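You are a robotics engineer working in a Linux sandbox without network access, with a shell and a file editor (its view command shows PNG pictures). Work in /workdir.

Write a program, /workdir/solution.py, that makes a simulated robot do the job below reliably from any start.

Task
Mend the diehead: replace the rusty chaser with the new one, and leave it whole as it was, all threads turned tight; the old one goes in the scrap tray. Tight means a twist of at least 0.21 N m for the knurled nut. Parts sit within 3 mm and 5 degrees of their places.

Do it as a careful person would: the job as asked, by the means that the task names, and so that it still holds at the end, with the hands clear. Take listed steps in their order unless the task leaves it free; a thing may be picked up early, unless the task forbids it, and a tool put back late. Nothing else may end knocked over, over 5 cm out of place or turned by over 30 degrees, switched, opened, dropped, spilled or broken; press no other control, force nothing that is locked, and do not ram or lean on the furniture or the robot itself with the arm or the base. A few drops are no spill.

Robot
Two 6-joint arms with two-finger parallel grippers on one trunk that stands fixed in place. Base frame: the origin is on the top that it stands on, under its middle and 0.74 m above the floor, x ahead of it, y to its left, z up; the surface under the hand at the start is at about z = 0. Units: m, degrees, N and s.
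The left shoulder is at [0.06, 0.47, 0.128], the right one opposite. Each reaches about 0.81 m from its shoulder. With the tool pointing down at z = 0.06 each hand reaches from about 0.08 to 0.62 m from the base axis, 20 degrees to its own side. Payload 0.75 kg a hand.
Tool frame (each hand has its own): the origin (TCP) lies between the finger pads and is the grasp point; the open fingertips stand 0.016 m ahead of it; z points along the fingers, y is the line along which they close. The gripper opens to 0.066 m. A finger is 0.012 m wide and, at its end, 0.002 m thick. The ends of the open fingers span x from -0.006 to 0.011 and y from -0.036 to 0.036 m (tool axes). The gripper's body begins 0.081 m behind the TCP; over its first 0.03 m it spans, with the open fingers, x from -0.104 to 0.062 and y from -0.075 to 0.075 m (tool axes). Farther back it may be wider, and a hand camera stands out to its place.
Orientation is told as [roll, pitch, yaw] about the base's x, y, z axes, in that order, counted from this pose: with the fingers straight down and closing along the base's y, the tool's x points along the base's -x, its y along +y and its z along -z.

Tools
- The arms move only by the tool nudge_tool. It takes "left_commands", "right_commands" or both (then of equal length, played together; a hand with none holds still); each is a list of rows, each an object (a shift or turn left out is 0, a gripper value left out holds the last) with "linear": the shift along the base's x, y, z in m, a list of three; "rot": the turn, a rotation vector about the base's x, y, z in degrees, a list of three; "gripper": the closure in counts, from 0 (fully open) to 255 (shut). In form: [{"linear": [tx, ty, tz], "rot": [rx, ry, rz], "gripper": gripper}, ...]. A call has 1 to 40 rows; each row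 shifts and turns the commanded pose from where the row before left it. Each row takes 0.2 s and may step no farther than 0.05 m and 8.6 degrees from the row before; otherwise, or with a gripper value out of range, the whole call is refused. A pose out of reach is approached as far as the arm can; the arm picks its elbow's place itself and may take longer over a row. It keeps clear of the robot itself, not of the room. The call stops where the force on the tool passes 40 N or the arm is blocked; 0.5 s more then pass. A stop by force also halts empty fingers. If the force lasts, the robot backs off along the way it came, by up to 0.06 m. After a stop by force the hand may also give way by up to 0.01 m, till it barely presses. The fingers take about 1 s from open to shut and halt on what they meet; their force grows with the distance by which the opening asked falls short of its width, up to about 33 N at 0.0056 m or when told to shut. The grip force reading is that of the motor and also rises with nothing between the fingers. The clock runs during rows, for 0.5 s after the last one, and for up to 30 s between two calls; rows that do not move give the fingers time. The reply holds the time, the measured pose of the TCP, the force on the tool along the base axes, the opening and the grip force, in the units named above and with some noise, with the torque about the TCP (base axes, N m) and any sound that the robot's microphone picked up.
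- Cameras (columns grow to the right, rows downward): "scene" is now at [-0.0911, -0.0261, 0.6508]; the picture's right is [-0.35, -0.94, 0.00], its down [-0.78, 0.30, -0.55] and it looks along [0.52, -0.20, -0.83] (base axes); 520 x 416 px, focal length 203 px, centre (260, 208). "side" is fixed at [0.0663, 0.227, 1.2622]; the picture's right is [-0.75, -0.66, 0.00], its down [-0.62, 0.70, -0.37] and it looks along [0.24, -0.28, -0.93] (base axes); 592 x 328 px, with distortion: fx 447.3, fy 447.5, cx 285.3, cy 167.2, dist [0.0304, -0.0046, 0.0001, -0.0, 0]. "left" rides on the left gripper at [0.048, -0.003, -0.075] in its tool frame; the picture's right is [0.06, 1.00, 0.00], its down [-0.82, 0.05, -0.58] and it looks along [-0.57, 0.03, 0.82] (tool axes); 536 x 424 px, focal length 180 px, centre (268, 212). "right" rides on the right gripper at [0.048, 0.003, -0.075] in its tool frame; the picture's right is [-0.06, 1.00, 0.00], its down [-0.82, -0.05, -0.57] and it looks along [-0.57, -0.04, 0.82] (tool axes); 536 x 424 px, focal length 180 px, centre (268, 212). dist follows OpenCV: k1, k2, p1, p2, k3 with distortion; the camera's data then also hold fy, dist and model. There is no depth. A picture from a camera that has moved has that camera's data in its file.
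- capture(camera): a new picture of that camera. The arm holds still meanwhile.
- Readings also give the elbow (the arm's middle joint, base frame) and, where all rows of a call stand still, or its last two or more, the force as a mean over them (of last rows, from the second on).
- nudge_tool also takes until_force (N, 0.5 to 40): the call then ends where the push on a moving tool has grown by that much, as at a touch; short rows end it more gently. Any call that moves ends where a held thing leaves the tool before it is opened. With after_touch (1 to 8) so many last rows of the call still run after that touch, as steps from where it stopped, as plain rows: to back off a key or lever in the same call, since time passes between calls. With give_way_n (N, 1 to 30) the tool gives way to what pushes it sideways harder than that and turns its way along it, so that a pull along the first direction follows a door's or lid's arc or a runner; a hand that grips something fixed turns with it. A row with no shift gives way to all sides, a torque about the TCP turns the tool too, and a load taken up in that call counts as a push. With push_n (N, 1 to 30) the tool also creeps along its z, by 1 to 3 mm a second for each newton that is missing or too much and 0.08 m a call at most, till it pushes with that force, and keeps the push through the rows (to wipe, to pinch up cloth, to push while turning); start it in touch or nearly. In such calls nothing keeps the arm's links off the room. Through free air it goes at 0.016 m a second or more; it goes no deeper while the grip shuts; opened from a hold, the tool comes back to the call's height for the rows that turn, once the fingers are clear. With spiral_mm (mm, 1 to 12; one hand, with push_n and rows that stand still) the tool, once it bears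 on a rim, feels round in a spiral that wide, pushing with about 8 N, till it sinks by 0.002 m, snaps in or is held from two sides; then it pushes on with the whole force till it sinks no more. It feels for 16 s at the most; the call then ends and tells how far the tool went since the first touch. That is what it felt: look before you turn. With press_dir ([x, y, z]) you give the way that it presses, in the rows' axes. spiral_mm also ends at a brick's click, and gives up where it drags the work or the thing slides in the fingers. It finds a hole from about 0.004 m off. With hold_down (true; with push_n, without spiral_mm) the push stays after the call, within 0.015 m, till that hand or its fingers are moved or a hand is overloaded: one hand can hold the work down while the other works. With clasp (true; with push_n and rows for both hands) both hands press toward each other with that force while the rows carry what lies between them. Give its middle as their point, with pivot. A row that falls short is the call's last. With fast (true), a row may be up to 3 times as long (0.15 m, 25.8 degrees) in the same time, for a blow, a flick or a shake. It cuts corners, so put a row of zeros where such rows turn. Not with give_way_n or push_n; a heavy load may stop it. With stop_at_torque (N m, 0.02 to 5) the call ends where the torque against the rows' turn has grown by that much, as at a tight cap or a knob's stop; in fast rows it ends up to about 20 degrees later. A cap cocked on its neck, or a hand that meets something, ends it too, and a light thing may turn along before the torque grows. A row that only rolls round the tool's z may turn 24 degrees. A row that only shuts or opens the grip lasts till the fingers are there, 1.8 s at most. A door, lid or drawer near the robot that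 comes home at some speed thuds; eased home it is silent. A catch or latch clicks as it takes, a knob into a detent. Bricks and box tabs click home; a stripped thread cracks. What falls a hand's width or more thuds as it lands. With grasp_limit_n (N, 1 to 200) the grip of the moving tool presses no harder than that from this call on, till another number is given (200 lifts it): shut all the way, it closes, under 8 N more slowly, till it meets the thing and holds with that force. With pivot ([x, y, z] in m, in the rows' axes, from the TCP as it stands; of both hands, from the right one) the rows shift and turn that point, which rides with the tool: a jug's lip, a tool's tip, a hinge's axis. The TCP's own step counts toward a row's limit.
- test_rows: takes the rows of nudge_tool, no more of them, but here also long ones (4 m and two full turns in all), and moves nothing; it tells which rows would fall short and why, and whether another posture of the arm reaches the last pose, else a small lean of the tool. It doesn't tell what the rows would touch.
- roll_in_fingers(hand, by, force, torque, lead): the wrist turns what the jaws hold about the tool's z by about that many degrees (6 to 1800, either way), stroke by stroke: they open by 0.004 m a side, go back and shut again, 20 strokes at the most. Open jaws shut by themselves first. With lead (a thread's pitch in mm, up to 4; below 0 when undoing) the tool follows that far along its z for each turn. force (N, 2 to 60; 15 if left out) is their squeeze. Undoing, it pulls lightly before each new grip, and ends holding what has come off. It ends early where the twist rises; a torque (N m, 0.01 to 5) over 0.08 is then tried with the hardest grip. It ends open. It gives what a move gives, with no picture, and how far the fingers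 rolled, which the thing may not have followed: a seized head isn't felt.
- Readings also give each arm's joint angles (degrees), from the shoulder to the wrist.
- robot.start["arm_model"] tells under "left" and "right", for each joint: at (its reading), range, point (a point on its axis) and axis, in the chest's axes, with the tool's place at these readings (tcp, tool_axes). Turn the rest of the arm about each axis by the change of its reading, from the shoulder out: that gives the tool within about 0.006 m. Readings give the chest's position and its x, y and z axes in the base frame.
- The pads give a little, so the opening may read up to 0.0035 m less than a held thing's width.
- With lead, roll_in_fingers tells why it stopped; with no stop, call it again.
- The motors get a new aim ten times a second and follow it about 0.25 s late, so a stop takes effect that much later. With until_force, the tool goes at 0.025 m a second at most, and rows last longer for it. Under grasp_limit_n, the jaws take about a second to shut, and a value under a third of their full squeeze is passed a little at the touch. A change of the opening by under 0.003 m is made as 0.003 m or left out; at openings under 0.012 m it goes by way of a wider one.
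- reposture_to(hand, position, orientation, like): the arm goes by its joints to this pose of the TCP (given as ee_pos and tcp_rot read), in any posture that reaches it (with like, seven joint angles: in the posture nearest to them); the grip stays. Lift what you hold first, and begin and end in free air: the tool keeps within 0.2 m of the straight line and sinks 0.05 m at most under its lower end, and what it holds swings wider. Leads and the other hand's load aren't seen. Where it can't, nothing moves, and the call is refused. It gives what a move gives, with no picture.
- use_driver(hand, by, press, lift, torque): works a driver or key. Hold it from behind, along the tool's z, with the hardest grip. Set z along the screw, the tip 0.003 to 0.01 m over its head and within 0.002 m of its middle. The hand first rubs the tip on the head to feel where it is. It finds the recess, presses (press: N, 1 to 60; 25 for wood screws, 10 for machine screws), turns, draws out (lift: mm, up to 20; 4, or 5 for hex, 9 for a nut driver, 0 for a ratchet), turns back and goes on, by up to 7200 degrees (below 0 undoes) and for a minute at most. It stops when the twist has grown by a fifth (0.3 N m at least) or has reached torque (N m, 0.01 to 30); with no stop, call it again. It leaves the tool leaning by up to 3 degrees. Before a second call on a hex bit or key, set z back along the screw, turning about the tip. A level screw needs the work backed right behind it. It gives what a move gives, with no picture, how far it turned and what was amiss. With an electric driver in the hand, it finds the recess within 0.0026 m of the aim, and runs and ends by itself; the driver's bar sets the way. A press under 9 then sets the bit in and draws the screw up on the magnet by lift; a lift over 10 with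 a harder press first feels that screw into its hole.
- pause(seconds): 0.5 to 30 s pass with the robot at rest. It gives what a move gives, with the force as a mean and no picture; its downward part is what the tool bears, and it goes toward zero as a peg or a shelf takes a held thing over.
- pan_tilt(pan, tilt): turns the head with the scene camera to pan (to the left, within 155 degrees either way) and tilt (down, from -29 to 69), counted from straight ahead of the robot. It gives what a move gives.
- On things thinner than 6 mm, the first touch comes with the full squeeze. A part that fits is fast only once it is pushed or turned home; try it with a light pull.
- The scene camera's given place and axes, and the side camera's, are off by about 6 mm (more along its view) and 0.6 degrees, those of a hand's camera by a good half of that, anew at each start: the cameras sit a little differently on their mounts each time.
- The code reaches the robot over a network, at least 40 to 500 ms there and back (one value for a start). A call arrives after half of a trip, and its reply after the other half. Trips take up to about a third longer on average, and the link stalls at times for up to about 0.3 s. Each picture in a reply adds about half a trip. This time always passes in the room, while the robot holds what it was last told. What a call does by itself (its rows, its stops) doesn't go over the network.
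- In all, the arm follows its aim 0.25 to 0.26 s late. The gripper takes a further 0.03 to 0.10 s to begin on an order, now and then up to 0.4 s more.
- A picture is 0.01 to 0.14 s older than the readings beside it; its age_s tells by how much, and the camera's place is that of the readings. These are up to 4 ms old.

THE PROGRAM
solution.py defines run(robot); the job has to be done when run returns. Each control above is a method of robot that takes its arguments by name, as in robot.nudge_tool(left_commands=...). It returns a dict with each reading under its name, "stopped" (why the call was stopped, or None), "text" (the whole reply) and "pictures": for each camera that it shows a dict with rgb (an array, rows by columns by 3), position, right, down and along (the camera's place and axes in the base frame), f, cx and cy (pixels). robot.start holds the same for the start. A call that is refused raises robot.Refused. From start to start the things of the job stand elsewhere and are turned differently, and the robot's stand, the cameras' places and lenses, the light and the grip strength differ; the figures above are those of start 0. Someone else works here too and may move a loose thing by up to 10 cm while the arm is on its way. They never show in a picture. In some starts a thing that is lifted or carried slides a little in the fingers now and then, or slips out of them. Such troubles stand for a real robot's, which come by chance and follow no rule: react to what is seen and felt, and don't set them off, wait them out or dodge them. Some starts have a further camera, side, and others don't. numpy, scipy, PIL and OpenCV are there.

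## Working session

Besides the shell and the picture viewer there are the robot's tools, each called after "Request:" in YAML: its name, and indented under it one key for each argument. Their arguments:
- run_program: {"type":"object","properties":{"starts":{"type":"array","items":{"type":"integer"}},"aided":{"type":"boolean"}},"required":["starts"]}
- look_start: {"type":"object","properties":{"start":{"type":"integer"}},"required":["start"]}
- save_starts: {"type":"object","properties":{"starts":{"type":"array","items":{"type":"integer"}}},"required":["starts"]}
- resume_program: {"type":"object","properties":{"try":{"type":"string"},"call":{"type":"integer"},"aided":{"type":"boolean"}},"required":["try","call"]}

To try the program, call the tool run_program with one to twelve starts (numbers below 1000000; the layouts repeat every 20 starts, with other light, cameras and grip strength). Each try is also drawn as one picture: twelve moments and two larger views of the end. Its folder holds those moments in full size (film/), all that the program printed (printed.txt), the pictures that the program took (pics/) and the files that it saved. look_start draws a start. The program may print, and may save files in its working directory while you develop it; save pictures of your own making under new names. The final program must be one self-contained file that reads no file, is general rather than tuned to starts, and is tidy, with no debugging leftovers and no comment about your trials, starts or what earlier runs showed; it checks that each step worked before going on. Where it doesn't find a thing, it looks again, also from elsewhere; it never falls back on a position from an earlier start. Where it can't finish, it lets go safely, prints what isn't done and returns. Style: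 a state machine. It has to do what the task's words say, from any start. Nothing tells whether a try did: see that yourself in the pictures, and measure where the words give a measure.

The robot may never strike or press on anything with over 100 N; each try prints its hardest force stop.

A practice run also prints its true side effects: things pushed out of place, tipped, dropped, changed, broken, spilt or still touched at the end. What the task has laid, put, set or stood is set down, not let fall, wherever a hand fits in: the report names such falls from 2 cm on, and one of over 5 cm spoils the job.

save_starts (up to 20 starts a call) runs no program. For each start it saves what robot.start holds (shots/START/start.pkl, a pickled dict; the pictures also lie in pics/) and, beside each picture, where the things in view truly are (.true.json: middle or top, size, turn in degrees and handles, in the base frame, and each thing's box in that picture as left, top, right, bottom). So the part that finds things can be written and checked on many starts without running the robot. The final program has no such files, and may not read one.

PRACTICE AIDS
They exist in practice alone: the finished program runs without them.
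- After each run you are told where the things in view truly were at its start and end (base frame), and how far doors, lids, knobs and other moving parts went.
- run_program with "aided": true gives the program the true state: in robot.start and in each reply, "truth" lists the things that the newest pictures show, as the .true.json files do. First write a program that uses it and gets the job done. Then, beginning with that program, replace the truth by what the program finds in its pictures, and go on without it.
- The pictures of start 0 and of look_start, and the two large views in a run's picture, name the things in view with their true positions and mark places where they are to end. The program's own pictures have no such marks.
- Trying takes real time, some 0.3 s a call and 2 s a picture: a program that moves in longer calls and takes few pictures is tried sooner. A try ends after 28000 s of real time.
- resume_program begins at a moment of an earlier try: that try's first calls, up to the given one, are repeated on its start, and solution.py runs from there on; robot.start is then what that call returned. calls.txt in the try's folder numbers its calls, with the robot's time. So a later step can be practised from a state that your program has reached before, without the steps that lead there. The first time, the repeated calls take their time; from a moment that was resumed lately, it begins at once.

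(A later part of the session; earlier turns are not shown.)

```bash
cd /workdir && cat src/e_job.py
```

```text
# ---------------------------------------------------------------- the job

class Job(Bench):
    """The state machine. Each state does one step, unless that is done already, and names the next."""

    def find_die_head(self):
        for hand in self.hands:
            self.retire(hand)
        for pan in (0, 20, -20):
            self.link.call("pan_tilt", pan=pan, tilt=60)
            picture = self.link.capture("scene")
            for cover in picture.search(COVER, (0.3, 0.0), 0.3, self.cover.seat[2, 3], 0.003):
                origins = [upright(*cover[:2, 3], 0, yaw) for yaw in np.radians(np.arange(-90, 90))]
                scores = [picture.fitness(BODY, origin, 0.005)
                          + sum(picture.fitness(NUT, origin @ nut.seat, 0.005) for nut in self.nuts) / 4
                          for origin in origins]
                if max(scores) > 0.5:
                    self.link.origin = origins[np.argmax(scores)]
                    self.first_view = self.overview()
                    self.first_view.covered = self.first_view.silhouette(DIE_HEAD_HULL) > 0
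                    return "calibrate"
        raise Trouble("the die head can't be seen")

    def calibrate(self):
        for hand in self.hands:
            hand.forget()
            self.overlook(hand, np.zeros(3), 0.2)
            picture = hand.capture()
            for cover in picture.search(COVER, (0, 0), 0.07, self.cover.seat[2, 3])[:1]:
                hand.align(picture, self.cover.seat[:3, 3], cover[:3, 3])
            self.look(hand, picture=picture, reach=16)
            for height, swing in ((0.17, 1.6), (0.15, -1.6), (0.17, 0.0)):
                self.overlook(hand, np.zeros(3), height, swing)
                self.look(hand, reach=12)
            if not (self.cover.recognised and self.body.recognised):
                raise Trouble(f"the {hand.side} camera doesn't recognise the die head")
        self.new.lost = self.tray.lost = True
        return "remove_guide"

    def take_off(self, part):
        if part.seated:
            self.fetch(part, [part.pose])
            self.park(part)

    def remove_guide(self):
        self.take_off(self.guide)
        return "remove_nuts"

    def remove_nuts(self):
        for nut in self.nuts:
            if nut.seated:
                self.unscrew(nut)
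                self.park(nut)
        return "remove_cover"

    def remove_cover(self):
        self.take_off(self.cover)
        return "find_rusty_chaser"

    def find_rusty_chaser(self):
        for hand, swing in product(self.nearest_hands(np.zeros(3)), SWINGS):
            self.overlook(hand, np.zeros(3), 0.14, swing)
            picture = self.look(hand)
            rust = [picture.material("rust", apply(slot, RUSTY_CHASER.borders(0.003)[:1])).mean() for slot in SLOTS]
            if max(rust) > sorted(rust)[-2] + 0.3:
                self.rusty.pose = self.rusty.seat = self.new.seat = self.chasers.pop(np.argmax(rust)).seat
                self.rusty.seated = True
                return "scrap_rusty_chaser"
        raise Trouble("no chaser looks rusty")

    def scrap_rusty_chaser(self):
        if not self.rusty.done:
            tray = self.tray.pose
            goal = self.fetch(self.rusty, [tray @ upright(x, y, TRAY_FLOOR, yaw) for x, y in TRAY_PLACES
                                           for yaw in (0, np.pi / 2)])
            hand = self.rusty.hand
            self.travel(hand, hand.within_reach(raised(goal, 0.08) @ inverse(self.rusty.pose)))
            self.expect(hand, self.tray, 0.03)
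            self.set_down(self.rusty, self.tray.pose @ inverse(tray) @ goal)
            self.rusty.done = True
        return "find_teeth"

    def greyness(self, end):
        """How grey (1) rather than green (0) the new chaser's -x end looks if it stands at the pose end.

        The plain end mirrors the mat, the teeth mirror the room. An end that is out of sight gives 0.5.
        """
        views = [(hand, end @ upright(0, 0, 0, swing) @ pointing_down(-0.045, 0, 0.105))
                 for swing in (0.0, 0.5, -0.5) for hand in self.nearest_hands(end[:3, 3])]
        for hand, view in views:
            if hand.strain(view) < np.inf:
                self.travel(hand, view, WIDE_OPEN)
                before = self.new.pose
                self.expect(hand, self.new, 0.02)
                y, z = np.meshgrid(np.linspace(-0.004, 0.004, 9), np.linspace(0.01, 0.026, 12))
                face = apply(self.new.pose @ inverse(before) @ end, np.dstack([np.full_like(y, -0.018), y, z]))
                picture = hand.capture()
                red, green, _ = sample(picture.rgb, picture.project(face)).mean(axis=(0, 1))
                return float(ramp(red / (green + 1), 0.68, 0.92))
        return 0.5

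    def find_teeth(self):
        for _ in range(3):
            if self.new.oriented or self.new.seated:
                return "fit_new_chaser"
            grey = [self.greyness(self.new.pose @ upright(0, 0, 0, yaw)) for yaw in (0, np.pi)]
            if max(grey) - min(grey) > 0.3:
                self.new.pose = self.new.pose @ upright(0, 0, 0, np.pi * np.argmax(grey))
                self.new.oriented = True
            else:
                self.relay(self.new, self.nearest_hands(self.new.seat[:3, 3])[0])
        raise Trouble("the new chaser's teeth can't be made out")

    def refit(self, part, lead=0.0):
        """Put a part into its seat, unless a look shows it there."""
        if not (part.seated and self.check_seat(part)):
            if part.lost:
                raise Trouble(f"the {part.name} isn't in its seat")
            self.take_off(part)
            self.fetch(part, [part.seat])
            self.insert(part, lead)
        part.done = True

    def fit_new_chaser(self):
        if not self.new.done:
            if not self.new.oriented:
                self.take_off(self.new)
                return "find_teeth"
            self.refit(self.new, lead=0.0015)
        return "fit_cover"

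    def fit_cover(self):
        if not self.cover.done:
            self.refit(self.cover)
        return "fit_nuts"

    def fit_nuts(self):
        for nut in self.nuts:
            if nut.done:
                continue
            if nut.seated:
                self.unscrew(nut)
            else:
                self.fetch(nut, [nut.seat @ upright(0, 0, 0, yaw) for yaw in (0, np.pi)])
            hand = self.start_thread(nut)
            self.screw_down(nut, hand)
            if not self.sits(hand, nut):
                raise Trouble(f"the {nut.name} is tight before it is down")
            nut.done = True
        return "fit_guide"

    def fit_guide(self):
        self.refit(self.guide)
        return "inspect"

    def inspect(self):
        """Look once more at all that is in sight, and go back for what isn't right."""
        for part in [self.guide, *self.nuts]:
            part.done = self.check_seat(part) or self.check_seat(part)
        hand = self.nearest_hands(self.tray.middle)[0]
        self.overlook(hand, self.tray.middle, 0.15)
        self.expect(hand, self.tray, 0.03)
        if not (self.sight(hand, self.rusty, 0.03) or self.confirm(self.rusty)):
            self.rusty.done = False
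            self.locate(self.rusty)
        return "withdraw" if all(part.done for part in self.movable) else "scrap_rusty_chaser"

    def withdraw(self):
        for hand in self.hands:
            self.retire(hand)
        return "finished"

    def free_hands(self):
        """Set down what a hand still holds after a trouble, or note that it is lost."""
        for hand in self.hands:
            held = self.load(hand)
            if held and not hand.grips(held.grip.width):
                held.pose, held.hand, held.lost = held.place, None, True
                hand.jaws(held.grip.opening)
            elif held in self.nuts and held.near_seat:
                self.leave_on_stud(held)
            elif held:
                hand.move(raised(hand.pose, 0.025), step=0.005)
                self.park(held)
            elif hand.read("gripper_force") > 5:
                hand.jaws(hand.read("width") + 0.014)

    def give_up(self):
        """Lower what is still held till it touches, let go, withdraw, and tell what isn't done."""
        for hand in self.hands:
            with suppress(Trouble):
                held = self.load(hand)
                if held:
                    hand.move(raised(hand.pose, -held.place[2, 3]), step=0.004, touching=True, until_force=15)
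                hand.jaws(WIDE_OPEN)
                self.retire(hand)
        for part in self.movable:
            if not part.done:
                goal = "in the scrap tray" if part is self.rusty else "fitted to the mended die head"
                print(f"Not done: the {part.name} isn't {goal}.")

    def work(self, state):
        """Run the states; before each, free the hands and find what is lost."""
        attempts = Counter()
        while state != "finished":
            attempts[state] += 1
            if attempts[state] > 10:
                self.give_up()
                return
            try:
                self.free_hands()
                for part in [self.tray, *self.movable]:
                    if part.lost:
                        self.locate(part)
                state = getattr(self, state)()
            except (Trouble, np.linalg.LinAlgError) as trouble:
                print(f"{state}: {trouble}")
        print("Done: the new chaser is in, the die head is whole and the rusty chaser is in the scrap tray.")


def run(robot):
    Job(robot).work("find_die_head")
```

```bash
cd /workdir && cat src/d_bench.py | head -300
```

```text
# ---------------------------------------------------------------- looks and moves on the bench

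class Bench:
    """What is known of the parts, and the looks and moves that the job is made of."""

    def __init__(self, robot):
        self.link = Link(robot)
        self.hands = [Hand(self.link, side) for side in ("left", "right")]
        self.body = Part("die head", BODY, seat=np.eye(4))
        self.cover = Part("cover", COVER, COVER_GRIPS, upright(0, 0, 0.06), 0.014)
        self.guide = Part("pipe guide", GUIDE, GUIDE_GRIPS, upright(0, 0, 0.063), 0.018)
        self.nuts = [Part(f"{side} nut", NUT, NUT_GRIPS, upright(0, y, 0.066), 0.008)
                     for side, y in (("left", 0.045), ("right", -0.045))]
        self.rusty = Part("rusty chaser", RUSTY_CHASER, CHASER_GRIPS, entry=0.016)
        self.new = Part("new chaser", CHASER, CHASER_GRIPS, entry=0.016)
        self.tray = Part("scrap tray", TRAY)
        self.studs = Part("studs and bolts", STUDS, seat=np.eye(4))
        self.chasers = [Part("chaser", CHASER, seat=slot) for slot in SLOTS]
        self.landmarks = [self.body, self.cover, self.guide, *self.nuts]
        self.movable = [self.cover, self.guide, *self.nuts, self.rusty, self.new]
        self.first_view, self.tried = None, []

    def load(self, hand):
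        return next((part for part in self.movable if part.hand is hand), None)

    def known(self):
        """The parts that are known to rest somewhere."""
        return [part for part in [self.body, self.studs, *self.chasers, self.tray, *self.movable]
                if part.pose is not None and not part.lost and not part.hand]

    def in_tray(self, part):
        return self.tray in self.known() and bool((abs(apply(inverse(self.tray.pose), part.middle)) < TRAY_ROOM).all())

    # ---- looking

    def look(self, hand, spreads=(), picture=None, reach=8):
        """Calibrate on the seated parts and measure those with a spread, also a round one that slid in the fingers."""
        picture, held = picture or hand.capture(), self.load(hand)
        spreads = {**{part: FIXED for part in self.landmarks if part.seated}, **dict(spreads)}
        if held and not hand.grips(held.grip.width):
            raise Trouble(f"the {held.name} has left the fingers")
        if held and held.shape.cylinders and not held.lost:
            before = held.pose
            hand.study(picture, {**spreads, held: IN_HAND}, reach)
            slide = gap(held.pose, before)
            if not held.recognised or (norm(slide[:3]) < 0.0015 and norm(slide[3:]) < 0.03):
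                held.pose = before
        else:
            hand.study(picture, spreads, reach)
        return picture

    def sight(self, hand, part, radius=0.0, picture=None):
        """Whether the hand's camera finds a part where it is thought to be, or within radius of there."""
        picture, fits = picture or hand.capture(), [(0, 0, hand.state, hand.cov, part.pose)]
        spread, poses = ON_STUD if part.shape is NUT else FIXED, []
        if not part.seated:
            spread = ON_BENCH
            poses = picture.search(part.shape, part.pose[:2, 3], radius, part.pose[2, 3]) if radius else []
        for part.pose in [part.pose] + [part.shape.turned_like(pose, part.pose) for pose in poses]:
            self.look(hand, {part: spread}, picture)
            if part.recognised:
                fits.append((part.matched, part.shown, hand.state, hand.cov, part.pose))
            hand.state, hand.cov = fits[0][2:4]
        part.matched, part.shown, hand.state, hand.cov, part.pose = max(fits, key=lambda found: found[0])
        return part.recognised

    def expect(self, hand, part, radius=0.0):
        if not self.sight(hand, part, radius):
            part.lost, part.seated = True, False
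            raise Trouble(f"the {part.name} isn't where it was")

    def sits(self, hand, part):
        """Whether a look shows a part in its seat; if it is near that, its pose is the one seen."""
        part.pose = part.seat
        self.look(hand, {part: ON_STUD if part.shape is NUT else IN_SEAT})
        part.seated = part.recognised and part.near_seat
        part.lost = not part.seated
        error = gap(part.pose, part.seat)
        return part.seated and norm(error[:3]) < 0.002 and norm(error[3:]) < 0.05

    def check_seat(self, part):
        """Go and see whether a part is in its seat."""
        hand = self.nearest_hands(part.seat[:3, 3])[0]
        self.overlook(hand, part.seat[:3, 3], 0.15)
        return self.sits(hand, part)

    def overlook(self, hand, point, height, swing=0.0, back=0.03):
        """Bring the hand's camera to a view of a point, turned by swing from the arm's own heading."""
        facing = upright(point[0], point[1], 0, heading(point[:2] - hand.shoulder[:2]) + swing)
        self.travel(hand, hand.within_reach(facing @ pointing_down(-back, 0, height)), WIDE_OPEN)

    def views(self, point, height, back):
        """Pictures of a point from all sides."""
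        hand, pictures = self.nearest_hands(point)[0], []
        for swing in SWINGS:
            self.overlook(hand, point, height, swing, back)
            pictures.append(self.look(hand))
        return pictures

    def overview(self):
        """A picture from the head."""
        picture = self.link.capture("scene")
        picture.pose = inverse(self.link.origin) @ picture.pose
        return picture

    def nearest_hands(self, point):
        return sorted(self.hands, key=lambda hand: norm(point[:2] - hand.shoulder[:2]))

    # ---- finding what is lost

    def confirm(self, part):
        """Whether close views from two sides clearly show a loose, upright part in the same place."""
        hand, poses = self.nearest_hands(part.middle)[0], []
        for swing in (1.2, -1.2, 0.0, 0.5, -0.5):
            self.overlook(hand, part.middle, 0.15, swing)
            picture = hand.capture()
            if self.sight(hand, part, 0.03, picture) and part.clarity > 0.6 and picture.sets_off(part.shape, part.pose):
                if any(norm(gap(part.pose, pose) * (1, 1, 0, 0, 0, 0.02)) < 0.003 for pose in poses):
                    return True
                poses.append(part.pose)
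        return False

    def examine(self, part, possible, last):
        """Whether close views show a part, upright or fallen, about where it is thought to be."""
        point = part.middle
        pictures = self.views(point, point[2] + 0.125, 0.055)
        for pose in Survey(part.shape, pictures, self.known()).find(point, 0.025, possible):
            spin = np.pi * (pose[:3, 0] @ last[:3, 0] < 0) if part.shape.period else heading(pose[2])
            part.pose = pose @ upright(0, 0, 0, spin)
            if part.near_seat:
                part.pose, part.seated = upright(*part.seat[:2, 3], part.pose[2, 3], yaw_of(part.seat)), True
            elif part.stands and not self.in_tray(part):
                part.pose = part.shape.turned_like(upright(*part.middle[:2], 0, yaw_of(part.pose)), last)
                return self.confirm(part)
            return True
        return False

    def seek(self, part):
        """Find a part: back in its seat if it was over that, else anywhere, looking from more and more places.

        A part that may have fallen isn't sought where things of its material stood when the job began.
        """
        may_lie = part.pose is not None and part in self.movable
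        last = np.eye(4) if part.pose is None else part.pose
        centre = (last @ part.shape.middle)[:3, 3]
        if part.seat is not None and norm(centre[:2] - part.seat[:2, 3]) < 0.015:
            self.check_seat(part)
            if part.seated and part.clarity > 0.7:
                return
        part.lost, part.seated, part.oriented, part.pose = True, False, False, last
        ruled_out = [other.middle for other in self.known() if other.shape.kind == part.shape.kind and not other.seated]

        def near(points, point, radius):
            return np.linalg.norm((points - point)[..., :2], axis=-1) < radius

        def possible(points):
            before = np.mean([self.first_view.material(part.shape.kind, points * (1, 1, 0) + offset)
                              for radius in (0.006, 0.015) for offset in ring(radius, 0.012, 8)[0]], axis=0)
            fresh = (before < 0.12) | near(points, centre, 0.03) | (not may_lie)
            return fresh & ~np.any([near(points, point, 0.02) for point in ruled_out], axis=0)

        for least, point in product((0.7, 0.45), [centre, *centre + ring(0.12, 0.0, 4)[0][::-1]]):
            pictures = self.views(point, 0.19, 0.03)
            poses = Survey(part.shape, pictures, self.known()).find(point, 0.2, possible) if may_lie else []
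            poses += [pose for picture in pictures for pose in picture.search(part.shape, point, 0.28, least=least)
                      if picture.sets_off(part.shape, pose)]
            for part.pose in poses:
                middle = part.middle
                if possible(middle[None, None]).all():
                    if self.examine(part, possible, last) if may_lie else self.confirm(part):
                        return
                    ruled_out.append(middle)
            part.pose = last if may_lie else None
        raise Trouble(f"the {part.name} can't be found")

    def locate(self, part):
        """Find a lost part and stand it up if it has fallen."""
        for _ in range(6):
            part.grip = part.grips[0]
            self.seek(part)
            part.done = part is self.rusty and self.in_tray(part)
            if part.seated or part.done or (part.stands and not self.in_tray(part)):
                part.lost = False
                return
            self.stand_up(part)
        raise Trouble(f"the {part.name} can't be stood up")

    # ---- planning

    def easiest(self, part, places, leans=(0.0,)):
        """The strain, hand and tool pose (in the part's frame) that hold it most easily at all these places."""
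        best = (np.inf, None, None)
        for hand, yaw, lean in product(self.hands, part.grip.yaws, leans):
            tool = part.grip.tool(yaw, lean)
            strain = 3 * abs(lean)
            for place, lift in product(places, (0.04, 0.0)):
                strain += hand.strain(raised(place, lift) @ tool) if strain < best[0] else 0
            if strain < best[0] and all(self.clears(place @ tool, part.grip, part) for place in places):
                best = (strain, hand, tool)
        return best

    def clears(self, tool, grip, part):
        """Whether the open gripper at a tool pose keeps off the bench and off the known parts but one."""
        points = apply(tool, np.vstack([Fingers(grip.opening).bulk(), GRIPPER_BODY]))
        others = [other for other in self.known() if other is not part]
        return min(points[:, 2].min(), apart_from(others, points).min()) > 0.0005

    def clutter(self, picture, part):
        """A measure of how much of the gripper's body hangs low over what is neither mat, nor known, nor that part."""
        known = cv2.dilate(picture.relief([*self.known(), part])[0], np.ones((5, 5), np.uint8)) > 0
        unknown = np.float32((likeness("mat", picture.rgb) < 0.3) & ~known)

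        def crowding(tool):
            points = apply(tool, GRIPPER_BODY)
            taken = sample(unknown, picture.project([points, points * (1, 1, 0)])).min(axis=0)
            return float(taken @ ramp(-points[:, 2], -0.14, -0.04) ** 3)
        return crowding

    def free_spots(self, part, hands, picture):
        """Points on the mat that have room for a part and that these hands reach, best first."""
        cell = 0.004
        x, y = np.meshgrid(np.arange(-0.06, 0.5, cell), np.arange(-0.42, 0.42, cell))
        grid = apply(inverse(self.link.origin), np.dstack([x, y, 0 * x]))
        free = np.minimum(picture.material("mat", grid), picture.material("mat", grid + 0.02 * UP))
        room = cell * cv2.distanceTransform(np.uint8(cv2.blur(free, (3, 3)) > 0.5), cv2.DIST_L2, 5)

        def distance(point):
            return np.linalg.norm(grid[..., :2] - point[:2], axis=2)

        for other in self.known():
            room = np.minimum(room, distance(other.middle) - other.shape.radius) if other in self.movable else room
        needed = max(part.shape.radius + 0.012, part.grips[0].opening / 2 + 0.018)
        cost = distance(np.zeros(2)) + 0.15 * ramp(-room, -needed - 0.025, -needed) + 0.3 * ramp(-abs(y), -0.16, -0.06)
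        cost[(room < needed) | (np.hypot(x, y) < 0.16)] = np.inf
        for hand in hands:
            span = distance(hand.shoulder)
            cost += np.where((span > 0.2) & (span < 0.56), 0.6 * ramp(span, 0.42, 0.56), np.inf)
        spots = []
        while len(spots) < 20 and cost.min() < np.inf:
            spots.append(grid[np.unravel_index(cost.argmin(), cost.shape)][:2])
            cost[distance(spots[-1]) < 0.025] = np.inf
        return spots

    def spot(self, part, hands):
        """A place on the mat where the held part can be set down, and that these hands reach."""
        rot = part.place[:3, :3] if part.lost else turn(UP * yaw_of(part.place))
        for point in self.free_spots(part, hands, self.overview()):
            places = [part.shape.resting(turn(UP * yaw) @ rot, *point)
                      for yaw in np.radians([0, 45, -45, 90, -90, 135, -135, 180])]
            strains = [part.hand.strain(place @ inverse(part.pose)) + 0.01 * k for k, place in enumerate(places)]
            if min(strains) < np.inf:
                return places[np.argmin(strains)]
        raise Trouble(f"there is no free place for the {part.name}")

    def rescues(self, part, crowding):
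        """The grips on a fallen part, each with its heading and a tilt to lay it down at; most upright first."""
        ways, rests = [], {sign * rest for rest in (*part.shape.rests, np.pi / 2) for sign in (1, -1)}
        for rank, grip in enumerate(part.grips[1:]):
            for yaw, lean, ahead in product(grip.yaws, np.radians(range(-180, 180, 6)), (0.006, 0.01, 0.014)):
                tool = grip.tool(yaw, lean, ahead)
                goal = part.pose @ tool
                slant, askew = np.pi - tilt_of(goal), abs(goal[2, 1])
                if slant < 0.95 and askew < 0.3 and self.clears(goal, grip, part):
                    tried = sum(np.abs((goal - other) * (1, 1, 1, 10)).max() < 0.25 for other in self.tried)
                    cost = 0.2 * rank + slant + 3 * (askew + tried + grip.tipped) + 60 * ahead + 0.5 * crowding(goal)
                    ways += [(cost + 3 * tilt_of(grip.laid(yaw, rest)) + wrap(lean + rest) ** 2, grip, tool, yaw, rest)
                             for rest in rests if abs(wrap(lean + rest)) < 1.0]
        return [way[1:] for way in sorted(ways, key=lambda way: way[0])]

    def plan_rescue(self, part):
        """The hand, grip and tool pose to take a fallen part with, and the place to lay it down at.

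        If it won't stand there yet, it is laid so that it can be taken again from nearer its top.
        """
        for hand in self.hands:
            self.retire(hand)
        picture = self.overview()
        spots = {hand: self.free_spots(part, [hand], picture) for hand in self.hands}
        crowding = self.clutter(picture, part)

        def effort(hand, grip, goals):
            return min([np.inf] + [hand.strain(goal) for goal in goals
                                   if crowding(goal) < 0.7 and self.clears(goal, grip, part)])

        for grip, tool, yaw, rest in self.rescues(part, crowding):
            rot, lean = grip.laid(yaw, rest), 0.84 * np.sign(rest) - rest
            again = np.array([grip.tool(yaw, lean, 0.014), grip.tool(yaw + np.pi, -lean, 0.014)])
            strains = {hand: sum(hand.strain(raised(part.pose, lift) @ tool) for lift in (0, 0.05)) for hand in spots}
            for hand in sorted((hand for hand in spots if strains[hand] < np.inf), key=strains.get):
                for point in spots[hand]:
                    places = [part.shape.resting(turn(UP * spin) @ rot, *point) for spin in np.radians(ALL_ROUND)]
                    efforts = [effort(hand, grip, [place @ tool]) for place in places]
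                    efforts = [first + effort(hand, grip, place @ again) if first < np.inf else first
                               for first, place in zip(efforts, places)]
                    if min(efforts) < np.inf:
                        return hand, grip, tool, places[np.argmin(efforts)]
        raise Trouble(f"the fallen {part.name} is out of reach")
```

```bash
cd /workdir && sed -n 301,560p src/d_bench.py
```

```text
    # ---- moving

    def cross(self, hand, goal, opening=None):
        """Go to a tool pose over the top of what stands on the bench; a load is kept as low as its way allows."""
        held, way, level = self.load(hand), gap(goal, hand.pose), 0.14
        if held:
            path = held.middle[:2] + np.linspace(0, 1, 50)[:, None] * way[:2]
            top = max([STUD_TOP] + [part.middle[2] + part.shape.height / 2 for part in self.known()
                                    if np.linalg.norm(path - part.middle[:2], axis=1).min() < part.shape.radius + 0.06])
            level = top + 0.012 + np.linalg.norm(apply(held.pose, [(0, 0, 0), (0, 0, held.shape.height)]), axis=1).max()
        if min(tilt_of(goal), tilt_of(hand.pose)) < np.pi - 0.3:
            level = max(level, 0.16)
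        if norm(way[:2]) > 0.015 or norm(way[3:]) > 0.3:
            if hand.pose[2, 3] < level - 0.005:
                hand.move(hand.within_reach(raised(hand.pose, level - hand.pose[2, 3])))
            if goal[2, 3] < level - 0.005:
                hand.move(hand.within_reach(raised(goal, level - goal[2, 3])), opening=opening)
        hand.move(goal, step=0.02, opening=opening)

    def retire(self, hand):
        rest = inverse(self.link.origin) @ pointing_down(0.24, 0.36 * hand.sign, 0.24)
        if norm(hand.pose[:3, 3] - rest[:3, 3]) > 0.05:
            self.cross(hand, hand.rolled(rest, 0.0))

    def travel(self, hand, goal, opening=None):
        """Cross to a tool pose, with the other arm out of the way."""
        self.retire(next(other for other in self.hands if other is not hand))
        self.cross(hand, goal, opening)

    def come_down(self, hand, goal):
        hand.settle(raised(goal, 0.025), tolerance=0.002, height=0.004, lean=0.03)
        hand.move(goal, step=0.006)

    def reach_for(self, part, hand, tool):
        """Bring the open fingers round a part."""
        self.travel(hand, raised(part.pose @ tool, 0.035), part.grip.opening)
        self.expect(hand, part, 0.025)
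        self.come_down(hand, part.pose @ tool)

    def shut_on(self, part, hand, tool):
        """Close the fingers on a part, and once more if the arm strays meanwhile."""
        for last in (False, False, True):
            if not part.lost:
                self.expect(hand, part)
            hand.settle(part.pose @ tool, tolerance=0.001)
            hand.jaws(0.0)
            if not hand.grips(part.grip.width):
                part.lost, part.seated = True, False
                raise Trouble(f"the fingers didn't close on the {part.name}")
            if last or norm(gap(hand.pose, part.pose @ tool)[:3]) < 0.003:
                return
            hand.jaws(part.grip.opening)

    def hold(self, part, hand, tool):
        """Note that the hand has the part; the pads have centred it between them."""
        error = gap(inverse(hand.pose) @ part.pose, inverse(tool))
        part.pose, part.hand, part.seated = nudged(inverse(tool), error * (1, 0, 1, 0, 1, 0)), hand, False

    def lift(self, part, height):
        """Raise the held part straight up by that much, though the arm sags under it."""
        hand, goal = part.hand, raised(part.hand.pose, height)
        for _ in range(3):
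            if hand.pose[2, 3] < goal[2, 3] - 0.005:
                hand.move(goal, step=0.004)
        self.look(hand)

    def pick_up(self, part, hand, tool):
        self.shut_on(part, hand, tool)
        self.hold(part, hand, tool)
        self.lift(part, part.entry + 0.012)

    def take(self, part, hand, tool):
        try:
            self.reach_for(part, hand, tool)
            self.pick_up(part, hand, tool)
        except Trouble:
            part.lost = not (part.seated or part.hand)
            raise

    def let_go(self, part, pose):
        """Open the fingers on a part that now rests at pose, and rise clear of it."""
        hand = part.hand
        hand.jaws(part.grip.opening)
        part.pose, part.hand = pose, None
        hand.move(raised(hand.pose, 0.03), step=0.006)

    def set_down(self, part, place):
        hand = part.hand
        self.travel(hand, raised(place, 0.04) @ inverse(part.pose))
        self.look(hand)
        hand.move(raised(place, 0.008) @ inverse(part.pose), step=0.008)
        hand.settle(raised(place, 0.008) @ inverse(part.pose), tolerance=0.004, height=0.003, lean=0.03)
        hand.move(raised(place, -0.004) @ inverse(part.pose), step=0.002, rest=2, touching=True)
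        self.let_go(part, nudged(place, gap(part.place, place) * (1, 1, 0, 0, 0, 1)))
        if not part.lost:
            self.expect(hand, part, 0.025)

    def park(self, part):
        self.set_down(part, self.spot(part, [part.hand]))

    def stand_up(self, part):
        """Take a fallen part and lay it down on the mat, as near to upright as one move allows."""
        hand, part.grip, tool, place = self.plan_rescue(part)
        self.tried.append(part.pose @ tool)
        self.travel(hand, raised(part.pose @ tool, 0.04), part.grip.opening)
        self.look(hand)
        self.come_down(hand, part.pose @ tool)
        self.pick_up(part, hand, tool)
        self.set_down(part, place)

    def relay(self, part, onward):
        """Move a part to a free place from which the hand onward can take it."""
        for part.grip in part.grips[:2]:
            _, hand, tool = self.easiest(part, [part.pose], LEANS)
            if hand:
                self.take(part, hand, tool)
                self.set_down(part, self.spot(part, {hand, onward}))
                return
        raise Trouble(f"the {part.name} is out of reach")

    def fetch(self, part, goals):
        """Take a part so that it can be brought to one of the goals, by way of the mat if need be; tell which."""
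        for _ in range(3):
            part.grip = part.grips[0]
            ways = [self.easiest(part, [part.pose, goal]) for goal in goals]
            best = int(np.argmin([way[0] + 0.1 * k for k, way in enumerate(ways)]))
            if ways[best][1]:
                self.take(part, *ways[best][1:])
                return goals[best]
            onward = min((self.easiest(part, [goal]) for goal in goals), key=lambda way: way[0])[1]
            if onward is None:
                break
            self.relay(part, onward)
        raise Trouble(f"the {part.name} can't be brought to its place")

    # ---- fitting parts

    def present(self, part, entry, press):
        """Line the held part's foot up with the pose entry and press it down there."""
        hand = part.hand
        self.travel(hand, raised(entry, 0.014) @ inverse(part.pose))
        for _ in range(2):
            self.look(hand)
            q = hand.reachable(entry @ inverse(part.pose))
            above = hand.tool_at(q + hand.downward(q, part.pose[:3, 3], -0.004))
            hand.move(above, step=0.004)
        hand.settle(above, part.pose[:3, 3], lean=0.012)
        hand.dip(part.pose[:3, 3], part.place[2, 3] - entry[2, 3] + press)

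    def insert(self, part, lead=0.0):
        """Put the held part into its seat, entering lead short of it along its x, and let it go."""
        hand, entry = part.hand, raised(part.seat @ upright(-lead, 0), part.entry)

        def entered():
            return part.place[2, 3] < entry[2, 3] - 0.0025

        for _ in range(2):
            self.present(part, entry, 0.008)
            for radius in (0.0015, 0.003):
                if not entered():
                    hand.wiggle(part.pose[:3, 3], radius)
            if entered():
                break
        else:
            raise Trouble(f"the {part.name} doesn't go into its seat")
        for push in (2 * lead, 3 * lead, 4 * lead):
            against = part.seat @ upright(push, 0) @ inverse(part.pose)
            hand.move(raised(against, part.entry - 0.007), raised(against, -0.005), step=0.002, rest=2, touching=True)
            if part.place[2, 3] < part.seat[2, 3] + 0.0022:
                break
        if part.place[2, 3] > part.seat[2, 3] + 0.005:
            raise Trouble(f"the {part.name} doesn't go all the way down")
        self.let_go(part, part.seat)
        if not self.sits(hand, part):
            raise Trouble(f"the {part.name} doesn't sit right")

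    def nut_tool(self, nut, hand, roll):
        """The tool's pose in a seated nut's frame at which the wrist stands at roll."""
        return inverse(nut.pose) @ hand.rolled(nut.pose @ nut.grip.tool(0.0), roll)

    def comes_off(self, nut):
        """Pull lightly at the held nut; tell whether it rises off its stud, else press it back."""
        hand, foot = nut.hand, nut.pose[:3, 3]
        for pull in (0.007, 0.009, 0.011):
            hand.dip(foot, -pull)
            if nut.place[2, 3] > STUD_TOP + 0.002:
                return True
            if hand.read("contact_force")[2] < -12:
                break
        hand.dip(foot, 0.002)
        return False

    def leave_on_stud(self, nut):
        height = min(nut.place[2, 3], STUD_TOP)
        nut.hand.jaws(nut.grip.opening)
        nut.pose, nut.hand, nut.seated = upright(*nut.seat[:2, 3], height), None, True

    def unscrew(self, nut):
        """Turn a nut off its stud, stroke by stroke, and lift it."""
        hand = self.easiest(nut, [nut.pose])[1]
        if hand is None:
            raise Trouble(f"the {nut.name} is out of reach")
        tool = self.nut_tool(nut, hand, STROKE / 2)
        self.reach_for(nut, hand, tool)
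        for _ in range(14):
            self.shut_on(nut, hand, tool)
            nearly_off = nut.pose[2, 3] > STUD_TOP - 0.002
            self.hold(nut, hand, tool)
            hand.spin(-STROKE)
            if (nearly_off or nut.place[2, 3] > STUD_TOP) and self.comes_off(nut):
                self.lift(nut, 0.012)
                return
            self.leave_on_stud(nut)
            hand.spin(STROKE / 2 - hand.roll)
        raise Trouble(f"the {nut.name} doesn't come off")

    def start_thread(self, nut):
        """Set the held nut on its stud and turn it till a light pull doesn't lift it."""
        hand = nut.hand
        for _ in range(3):
            tool = hand.rolled(raised(nut.seat, nut.entry) @ inverse(nut.pose), -STROKE / 2)
            self.present(nut, upright(*nut.seat[:2, 3], STUD_TOP, yaw_of(tool @ nut.pose)), 0.004)
            hand.spin(STROKE, stop_at_torque=0.15)
            if not self.comes_off(nut):
                self.leave_on_stud(nut)
                return hand
        raise Trouble(f"the {nut.name} doesn't catch its thread")

    def screw_down(self, nut, hand):
        """Turn a started nut down in strokes, then in small steps till the twist is high or has long been firm."""
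        tight, firm = False, 0
        for _ in range(14):
            hand.spin(-STROKE / 2 - hand.roll)
            self.shut_on(nut, hand, self.nut_tool(nut, hand, -STROKE / 2))
            snug = hand.spin(STROKE, rest=3, stop_at_torque=0.15)
            for _ in range(60):
                if snug and not tight and hand.roll < STROKE / 2:
                    hand.spin(0.06, rest=3)
                    firm += hand.twist >= FIRM_TWIST
                    tight = hand.twist >= HIGH_TWIST or firm >= 16
            twist = hand.twist
            hand.jaws(nut.grip.opening)
            if tight:
                print(f"The {nut.name} is tight at {twist:.2f} N m.")
                hand.move(raised(hand.pose, 0.03), step=0.006)
                return
        raise Trouble(f"the {nut.name} doesn't get tight")
```

```bash
cd /workdir && cat src/c_hand.py
```

```text
def fit(picture, poses, state, cov, spreads, fingers, reach):
    """Iterated Kalman update of a hand's calibration and of the parts' poses from one picture's edges.

    poses gives the tool's and the camera's pose for a state. A part may shift, and turn about its
    top, as far as its spread allows, and its outline may look a fraction of a pixel too wide.
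    """
    size, parts = len(state), list(spreads)
    prior = np.diag(np.concatenate([np.ones(size)] + [np.r_[spreads[part] + 1e-6, 0.3] ** -2.0 for part in parts]))
    prior[:size, :size] = np.linalg.inv(cov)
    pivots = {part: upright(0, 0, part.shape.height - 0.005) for part in parts}
    first = {part: part.pose @ pivots[part] for part in parts}
    columns = {part: size + 7 * k for k, part in enumerate(parts)}
    x, information = np.zeros(len(prior)), prior
    for reach in [reach] * (2 if reach > 8 else 1) + [r for r in (16, 10, 6, 4, 2.5) if r < reach] + [2, 2]:
        tool, picture.pose = poses(state + x[:size])
        bumped = [poses(state + x[:size] + 1e-5 * e) for e in np.eye(size)]
        by_tool = np.array([gap(t, tool) for t, _ in bumped]).T / 1e-5
        by_camera = np.array([gap(c, picture.pose) for _, c in bumped]).T / 1e-5
        picture.covered = fingers.shape.shadow(picture, tool)
        placed = {part: tool @ part.pose if part.hand else part.pose for part in parts}
        blocks = []
        for part, place in [*placed.items(), (fingers, tool)]:
            points, slope, offsets = match(picture, part, place, None if part is fingers else placed, reach)
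            jac = np.zeros((len(points), len(x)))
            jac[:, :size] = -np.c_[slope, np.cross(points - picture.pose[:3, 3], slope)] @ by_camera
            if part.hand or part is fingers:
                jac[:, :size] += np.c_[slope, np.cross(points - tool[:3, 3], slope)] @ by_tool
            if part is not fingers:
                axes, arms = tool[:3, :3] if part.hand else np.eye(3), points - (place @ pivots[part])[:3, 3]
                own = np.c_[slope @ axes, np.cross(arms, slope) @ axes, np.ones(len(points))]
                jac[:, columns[part]:columns[part] + 7] = own
                offsets = offsets - x[columns[part] + 6]
            blocks.append((jac, offsets, np.full(len(offsets), 2.0 if part is fingers else 0.8)))
        jac, offsets, noise = (np.concatenate(b) for b in zip(*blocks))
        step = np.zeros(len(x))
        for scale in (1.0, 0.6, 0.35, 0.25, 0.2):
            cut = max(0.4, reach * scale)
            weight = 1 / (1 + ((offsets - jac @ step) / cut) ** 2) / (noise * max(1.0, cut)) ** 2
            information = jac.T @ (weight[:, None] * jac) + prior
            step = np.linalg.solve(information, jac.T @ (weight * offsets) - prior @ x)
        x += step
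        for part, column in columns.items():
            part.pose = nudged(first[part], x[column:column + 6] * (spreads[part] > 0)) @ inverse(pivots[part])
    picture.pose = poses(state + x[:size])[1]
    return state + x[:size], np.linalg.inv(information)[:size, :size]


def match(picture, part, place, occluders, reach):
    """The outline points whose edge is found, how their pixels move with them, and how far off the edge is."""
    eye = picture.pose[:3, 3]
    points, tangents, outward = part.shape.edges(apply(inverse(place), eye))
    points, tangents, outward = apply(place, points), tangents @ place[:3, :3].T, outward @ place[:3, :3].T
    pixels = picture.project(points)
    normals = (picture.project(points + 1e-4 * tangents) - pixels)[:, ::-1] * (1, -1)
    normals *= np.sign(((picture.project(points + 1e-4 * outward) - pixels) * normals).sum(1))[:, None]
    normals /= np.linalg.norm(normals, axis=1)[:, None] + 1e-12
    shown = picture.within(pixels) if occluders is None else picture.shows(pixels)
    for other, where in (occluders or {}).items():
        shown &= ~other.shape.hides(apply(inverse(where), eye), apply(inverse(where), points + 3e-4 * outward))
    offsets, found = np.zeros(len(points)), shown.copy()
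    if shown.any():
        offsets[shown], found[shown] = picture.find_edges(pixels[shown], normals[shown], part.shape.kind, reach)
    part.shown, part.matched = int(shown.sum()), int((found & (np.abs(offsets) < 1.0)).sum())
    slope = np.stack([((picture.project(points + 1e-6 * e) - pixels) * normals).sum(1) / 1e-6
                      for e in np.eye(3)], axis=1)
    return points[found], slope[found], offsets[found]


# ---------------------------------------------------------------- one calibrated hand

class Trouble(Exception):
    """A step didn't work."""


class Link:
    """The robot's controls, its newest readings and the die head's pose in the base frame."""

    def __init__(self, robot):
        self.robot, self.reading, self.origin = robot, robot.start, np.eye(4)

    def call(self, name, **arguments):
        try:
            self.reading = getattr(self.robot, name)(**arguments)
        except self.robot.Refused as refusal:
            raise Trouble(f"a call was refused: {refusal}") from refusal
        return self.reading

    def capture(self, camera):
        return Picture(self.robot.capture(camera=camera)["pictures"][camera])


class Hand:
    """An arm with its camera, calibrated into the die head's frame from what it sees.

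    The filter's state holds the die head's place (3), joint offsets (6), the arm's sag (3),
    the camera's mounting error (6) and a small remainder (6) that fades as the arm moves.
    """

    SPREAD = np.r_[0.012, 0.012, 0.05, 0.02, 0.015, 0.015, 0.04, 0.03, 0.02, 0.03, 0.04, 0.05,
                   [0.004] * 3, [0.006] * 3, [0.0006] * 3, [0.003] * 3]
    DEAD_BAND = np.radians([0.11, 0.7, 0.38, 0.2, 0.18, 0.12])
    WAIST, SHOULDER, ELBOW, FOREARM, WRIST, ROLL = np.eye(6)

    def __init__(self, link, side):
        self.link, self.side = link, side
        self.chain = Chain(link.robot.start, side)
        self.sign = np.sign(self.chain.points[0, 1])
        self.mounts = []
        self.aim = self.last_look = self.q
        self.forget()

    def forget(self):
        self.state, self.cov = np.zeros(len(self.SPREAD)), np.diag(self.SPREAD ** 2)

    # ---- readings

    def read(self, name):
        return self.link.reading[f"{self.side}_{name}"]

    @property
    def read_pose(self):
        rot = Rotation.from_euler("xyz", self.read("tcp_rot"), degrees=True).as_matrix()
        return frame(rot @ FINGERS_DOWN, self.read("ee_pos"))

    @property
    def q(self):
        return self.chain.refine(self.read_pose, np.radians(self.read("joint angles"))[Chain.JOINTS])

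    @property
    def pose(self):
        return self.tool_at(self.q)

    @property
    def roll(self):
        return self.q[5] * self.chain.roll_sense

    @property
    def shoulder(self):
        return apply(inverse(self.link.origin), self.chain.points[0])

    @property
    def twist(self):
        """The torque against a clockwise roll of the tool."""
        return -float(np.dot(self.read("moment"), self.read_pose[:3, 2]))

    def grips(self, width):
        return -0.0045 < self.read("width") - width < 0.0025 and self.read("gripper_force") > 5

    # ---- calibrated kinematics

    def placement(self, state):
        return upright(state[0], state[1], 0, state[2]) @ inverse(self.link.origin)

    def bend(self, q, state):
        m, jac = self.chain.forward(q)
        lever = -(jac[2] + np.cross(jac[3:].T, -0.1 * m[:3, 2])[:, 2])
        return state[3:9] + lever * np.r_[0, state[9:11], 0, state[11], 0]

    def tool_at(self, q, state=None):
        state = self.state if state is None else state
        return nudged(self.placement(state) @ self.chain.forward(q + self.bend(q, state))[0], state[18:])

    def joints_for(self, goal, near=None):
        """The joint readings at which the tool truly is at goal, or None."""
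        bent = self.chain.solve(inverse(self.placement(self.state)) @ nudged(goal, -self.state[18:]), near)
        if bent is None:
            return None
        q = bent - self.bend(bent - self.bend(bent, self.state), self.state)
        return np.r_[q[:5], wrap(q[5])] if near is None else q

    def strain(self, goal):
        """How awkward a tool pose is for the arm: 0 if easy, infinite if it can't be held."""
        q = self.joints_for(goal)
        if q is None or q[2] < 0.36 or q[4] < 0.35 or np.min((self.chain.limits - q[:, None]) * (-1, 1)) < 0.15:
            return np.inf
        body = self.link.origin @ goal @ frame(None, (-0.02, 0, -0.1))
        pole = body[:3, :3].T @ -np.r_[body[:2, 3], 0]
        if abs(pole[0]) < 0.115 and abs(pole[1]) < 0.105:
            return np.inf
        return float(ramp(-q[2], -1.1, -0.3) + 0.3 * ramp(abs(q[5]), 2.3, 3.0) + 0.5 * ramp(abs(q[3]), 0.3, 1.3))

    def within_reach(self, goal):
        """The tool pose, drawn in towards an easy place and rolled as far as needed to be held."""
        easy = self.shoulder + 0.35 * self.link.origin[:3, :3].T @ (0.8, -0.6 * self.sign, 0)
        for share in np.linspace(0, 1, 26):
            drawn = nudged(goal, np.r_[share * (easy - goal[:3, 3])[:2], 0, 0, 0, 0])
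            for roll in (0.0, 0.5):
                if self.strain(drawn @ upright(0, 0, 0, roll)) < np.inf:
                    return drawn @ upright(0, 0, 0, roll)
        raise Trouble(f"the {self.side} hand can't get near {np.round(goal[:3, 3], 3)}")

    def rolled(self, goal, roll):
        """The tool pose, turned about its z till the wrist stands at that roll."""
        return goal @ upright(0, 0, 0, roll - self.reachable(goal)[5] * self.chain.roll_sense)

    def reachable(self, goal):
        q = self.joints_for(goal)
        if q is None:
            raise Trouble(f"the {self.side} hand can't reach {np.round(goal[:3, 3], 3)}")
        return q

    # ---- seeing

    def capture(self):
        """A picture, posed by the present calibration."""
        picture = self.link.capture(self.side)
        self.mounts.append(inverse(self.read_pose) @ picture.read_pose)
        picture.mount = frame(Rotation.from_matrix([m[:3, :3] for m in self.mounts]).mean().as_matrix(),
                              np.median([m[:3, 3] for m in self.mounts], axis=0))
        picture.q = self.chain.refine(picture.read_pose @ inverse(picture.mount), self.q)
        keep = np.ones(len(self.state))
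        keep[18:] = 0.9 * np.exp(-norm(picture.q - self.last_look) / 0.5)
        self.last_look = picture.q
        self.state = self.state * keep
        self.cov = self.cov * np.outer(keep, keep) + np.diag((1 - keep ** 2) * self.SPREAD ** 2)
        tool, picture.pose = self.poses(picture, self.state)
        picture.covered = Fingers(self.read("width")).shadow(picture, tool)
        return picture

    def poses(self, picture, state):
        tool = self.tool_at(picture.q, state)
        return tool, tool @ nudged(picture.mount, state[12:18])

    def align(self, picture, point, seen_at):
        """Correct the calibration roughly, given where a known point seems to be."""
        def pixel(state):
            picture.pose = self.poses(picture, state)[1]
            return picture.project(point)

        target, first = picture.project(seen_at), pixel(self.state)
        slope = np.array([pixel(self.state + 1e-5 * e) - first for e in np.eye(len(self.state))]).T / 1e-5
        gain = self.cov @ slope.T @ np.linalg.inv(slope @ self.cov @ slope.T + 25 * np.eye(2))
        self.state, self.cov = self.state + gain @ (target - first), self.cov - gain @ slope @ self.cov

    def study(self, picture, spreads, reach):
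        """Fit the calibration and the parts' poses, each within its spread, to the picture's edges."""
        fingers = Part("fingers", Fingers(self.read("width")))
        self.state, self.cov = fit(picture, lambda state: self.poses(picture, state), self.state, self.cov,
                                   spreads, fingers, reach)

    # ---- moving

    def send(self, rows, **options):
        return self.link.call("nudge_tool", **{f"{self.side}_commands": rows}, **options)

    def command(self, aim):
        """The commanded pose under which the arm's weight lets the joints sag to the angles aim."""
        reach = norm(self.chain.forward(aim)[0][:2, 3] - self.chain.points[0, :2])
        roll = aim[5] * self.chain.roll_sense
        forearm, wrist = (0.1 - 0.25 * np.cos(roll)) * self.chain.roll_sense, 0.43 + 0.35 * np.sin(roll)
        return self.chain.forward(aim + np.radians([0, -2.3 * reach, -0.75, forearm, wrist, 0]))[0]

    def drive(self, joints, rest=1, opening=None, touching=False, slacken=False, **options):
        """Go through joint angles, leading each joint by its friction's dead band; tell if it was stopped.

        In free air the friction's state is taken anew from where the joints come to rest, and a
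        stop is a trouble. In touch with something the command stays ahead of them, and presses.
        """
        start = q = self.q
        lag = np.where(slacken, 0.0, self.aim - q)
        commanded, rows = self.command(self.aim), []
        for goal in joints:
            moves = np.abs(goal - q) > 3e-4
            lag = np.where(moves, np.sign(goal - q) * self.DEAD_BAND, lag)
            q = np.where(moves, goal, q)
            target = self.command(q + lag)
            step = gap(target, commanded)
            for left in range(int(max(norm(step[:3]) / 0.048, norm(step[3:]) / 0.146)) + 1, 0, -1):
                step = gap(target, commanded) / left
                shift, rot = np.round(step[:3], 4), np.round(np.degrees(step[3:]), 1)
                rows.append({"linear": shift.tolist(), "rot": rot.tolist()})
                commanded = nudged(commanded, np.r_[shift, np.radians(rot)])
        rows += [{"linear": [0.0, 0.0, 0.0]}] * rest
        if opening is not None:
            rows = [{**row, "gripper": counts(opening)} for row in rows]
        stopped = None
        for first in range(0, len(rows), 40):
            stopped = stopped or self.send(rows[first:first + 40], **options)["stopped"]
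        now = self.q
        self.aim = now if stopped else q + lag
        if not stopped and not touching:
            slid = (np.abs(now - start) > 0.002) & (np.abs(q - start) > 3e-4)
            self.aim = now + np.clip(np.where(slid, lag, self.aim - now), -self.DEAD_BAND, self.DEAD_BAND)
        if stopped and not touching:
            raise Trouble(f"the {self.side} hand was stopped: {stopped}")
        return bool(stopped)

    def line(self, here, q, goal, step):
        """Joint angles along a straight line of the tool, with the wrist rolling the way that its range allows."""
        joints, end = [q], self.reachable(goal)
        roll = np.clip(end[5], *(self.chain.limits[5] * 0.985)) - q[5]
        way = gap(goal @ upright(0, 0, 0, (q[5] - end[5]) * self.chain.roll_sense), here)
        count = int(max(norm(way[:3]) / step, norm(way[3:]) / 0.14, abs(roll) / 0.135)) + 1
        for k in range(1, count + 1):
            q = self.joints_for(nudged(here, way * k / count), joints[-1])
            joints.append(joints[-1] + (end - joints[-1]) * (1 - self.ROLL) / (count - k + 1) if q is None else q)
        return [q + self.ROLL * roll * k / count for k, q in enumerate(joints)][1:]

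    def move(self, *goals, step=0.03, **options):
        """Go straight from one tool pose to the next."""
        joints = [self.q]
        for here, goal in zip((self.pose, *goals), goals):
            joints += self.line(here, joints[-1], goal, step)
        return self.drive(joints[1:], **options)

    def spin(self, angle, **options):
        """Roll the wrist alone; a positive angle is clockwise as the tool sees it."""
        start, count = np.where(self.ROLL, self.aim, self.q), int(abs(angle) / 0.14) + 1
        return self.drive([start + self.ROLL * self.chain.roll_sense * angle * k / count
                           for k in range(1, count + 1)], touching=True, **options)

    def slopes(self, q, tip):
        """How each joint shifts the point tip of the tool."""
        here = apply(self.tool_at(q), tip)
        return np.array([apply(self.tool_at(q + 1e-4 * e), tip) - here for e in np.eye(6)]).T / 1e-4

    def sideways(self, q, tip, shift):
        """The turn of waist and wrist that shifts the point tip that far in x and y."""
        pair = np.array([self.WAIST, self.WRIST])
        return np.linalg.solve(self.slopes(q, tip)[:2] @ pair.T, shift) @ pair

    def downward(self, q, tip, depth):
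        """The turn of the shoulder that sinks the point tip that far."""
        return -self.SHOULDER * depth / self.slopes(q, tip)[2, 1]

    def dip(self, tip, depth):
        """Sink (or rise) by the shoulder alone, so that the other joints stay where they were set."""
        q, count = self.q, int(abs(depth) / 0.002) + 1
        way = self.downward(q, tip, depth)
        self.drive([q + way * k / count for k in range(1, count + 1)], rest=2, touching=True, slacken=True)

    def wiggle(self, tip, radius):
        """Circle sideways about the present place, keeping up the push."""
        q = self.q
        share = np.linspace(0, 1, 31)[1:, None]
        size = radius * np.minimum(1.0, np.minimum(2.5 * share, 8 * (1 - share)))
        circles = size * np.c_[np.cos(6 * np.pi * share), np.sin(6 * np.pi * share)]
        self.drive(q + circles @ [self.sideways(q, tip, e) for e in np.eye(2)], touching=True)

    def settle(self, goal, tip=(0.0, 0.0, 0.0), tolerance=0.0008, height=0.0018, lean=0.015):
        """Small corrections till the point tip of the tool rests at its place at goal, or nearly."""
        for tries in range(24):
            slack = 1 + max(0, tries - 10) / 10
            error, askew = apply(goal, tip) - apply(self.pose, tip), norm(gap(goal, self.pose)[3:])
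            if abs(error[2]) > slack * height or askew > slack * lean or norm(error[:2]) > 0.004:
                self.move(goal)
            elif norm(error[:2]) > slack * tolerance:
                q = self.q
                step = self.sideways(q, tip, error[:2])
                step *= np.abs(step) * np.linalg.norm(self.slopes(q, tip), axis=0) > 0.6 * tolerance
                self.drive([q + 0.7 * step], slacken=step == 0)
            else:
                return
        if norm(apply(goal, tip) - apply(self.pose, tip)) > 0.005:
            raise Trouble(f"the {self.side} hand doesn't get to its place")

    def jaws(self, opening):
        """Take the strain off the joints, so that they stay put, and work the fingers."""
        self.drive([self.q], rest=0, touching=True, slacken=True)
        self.send([{"gripper": counts(opening)}])


def counts(opening):
    return int(np.clip(round(255 * (1 - opening / 0.066)), 0, 255))
```

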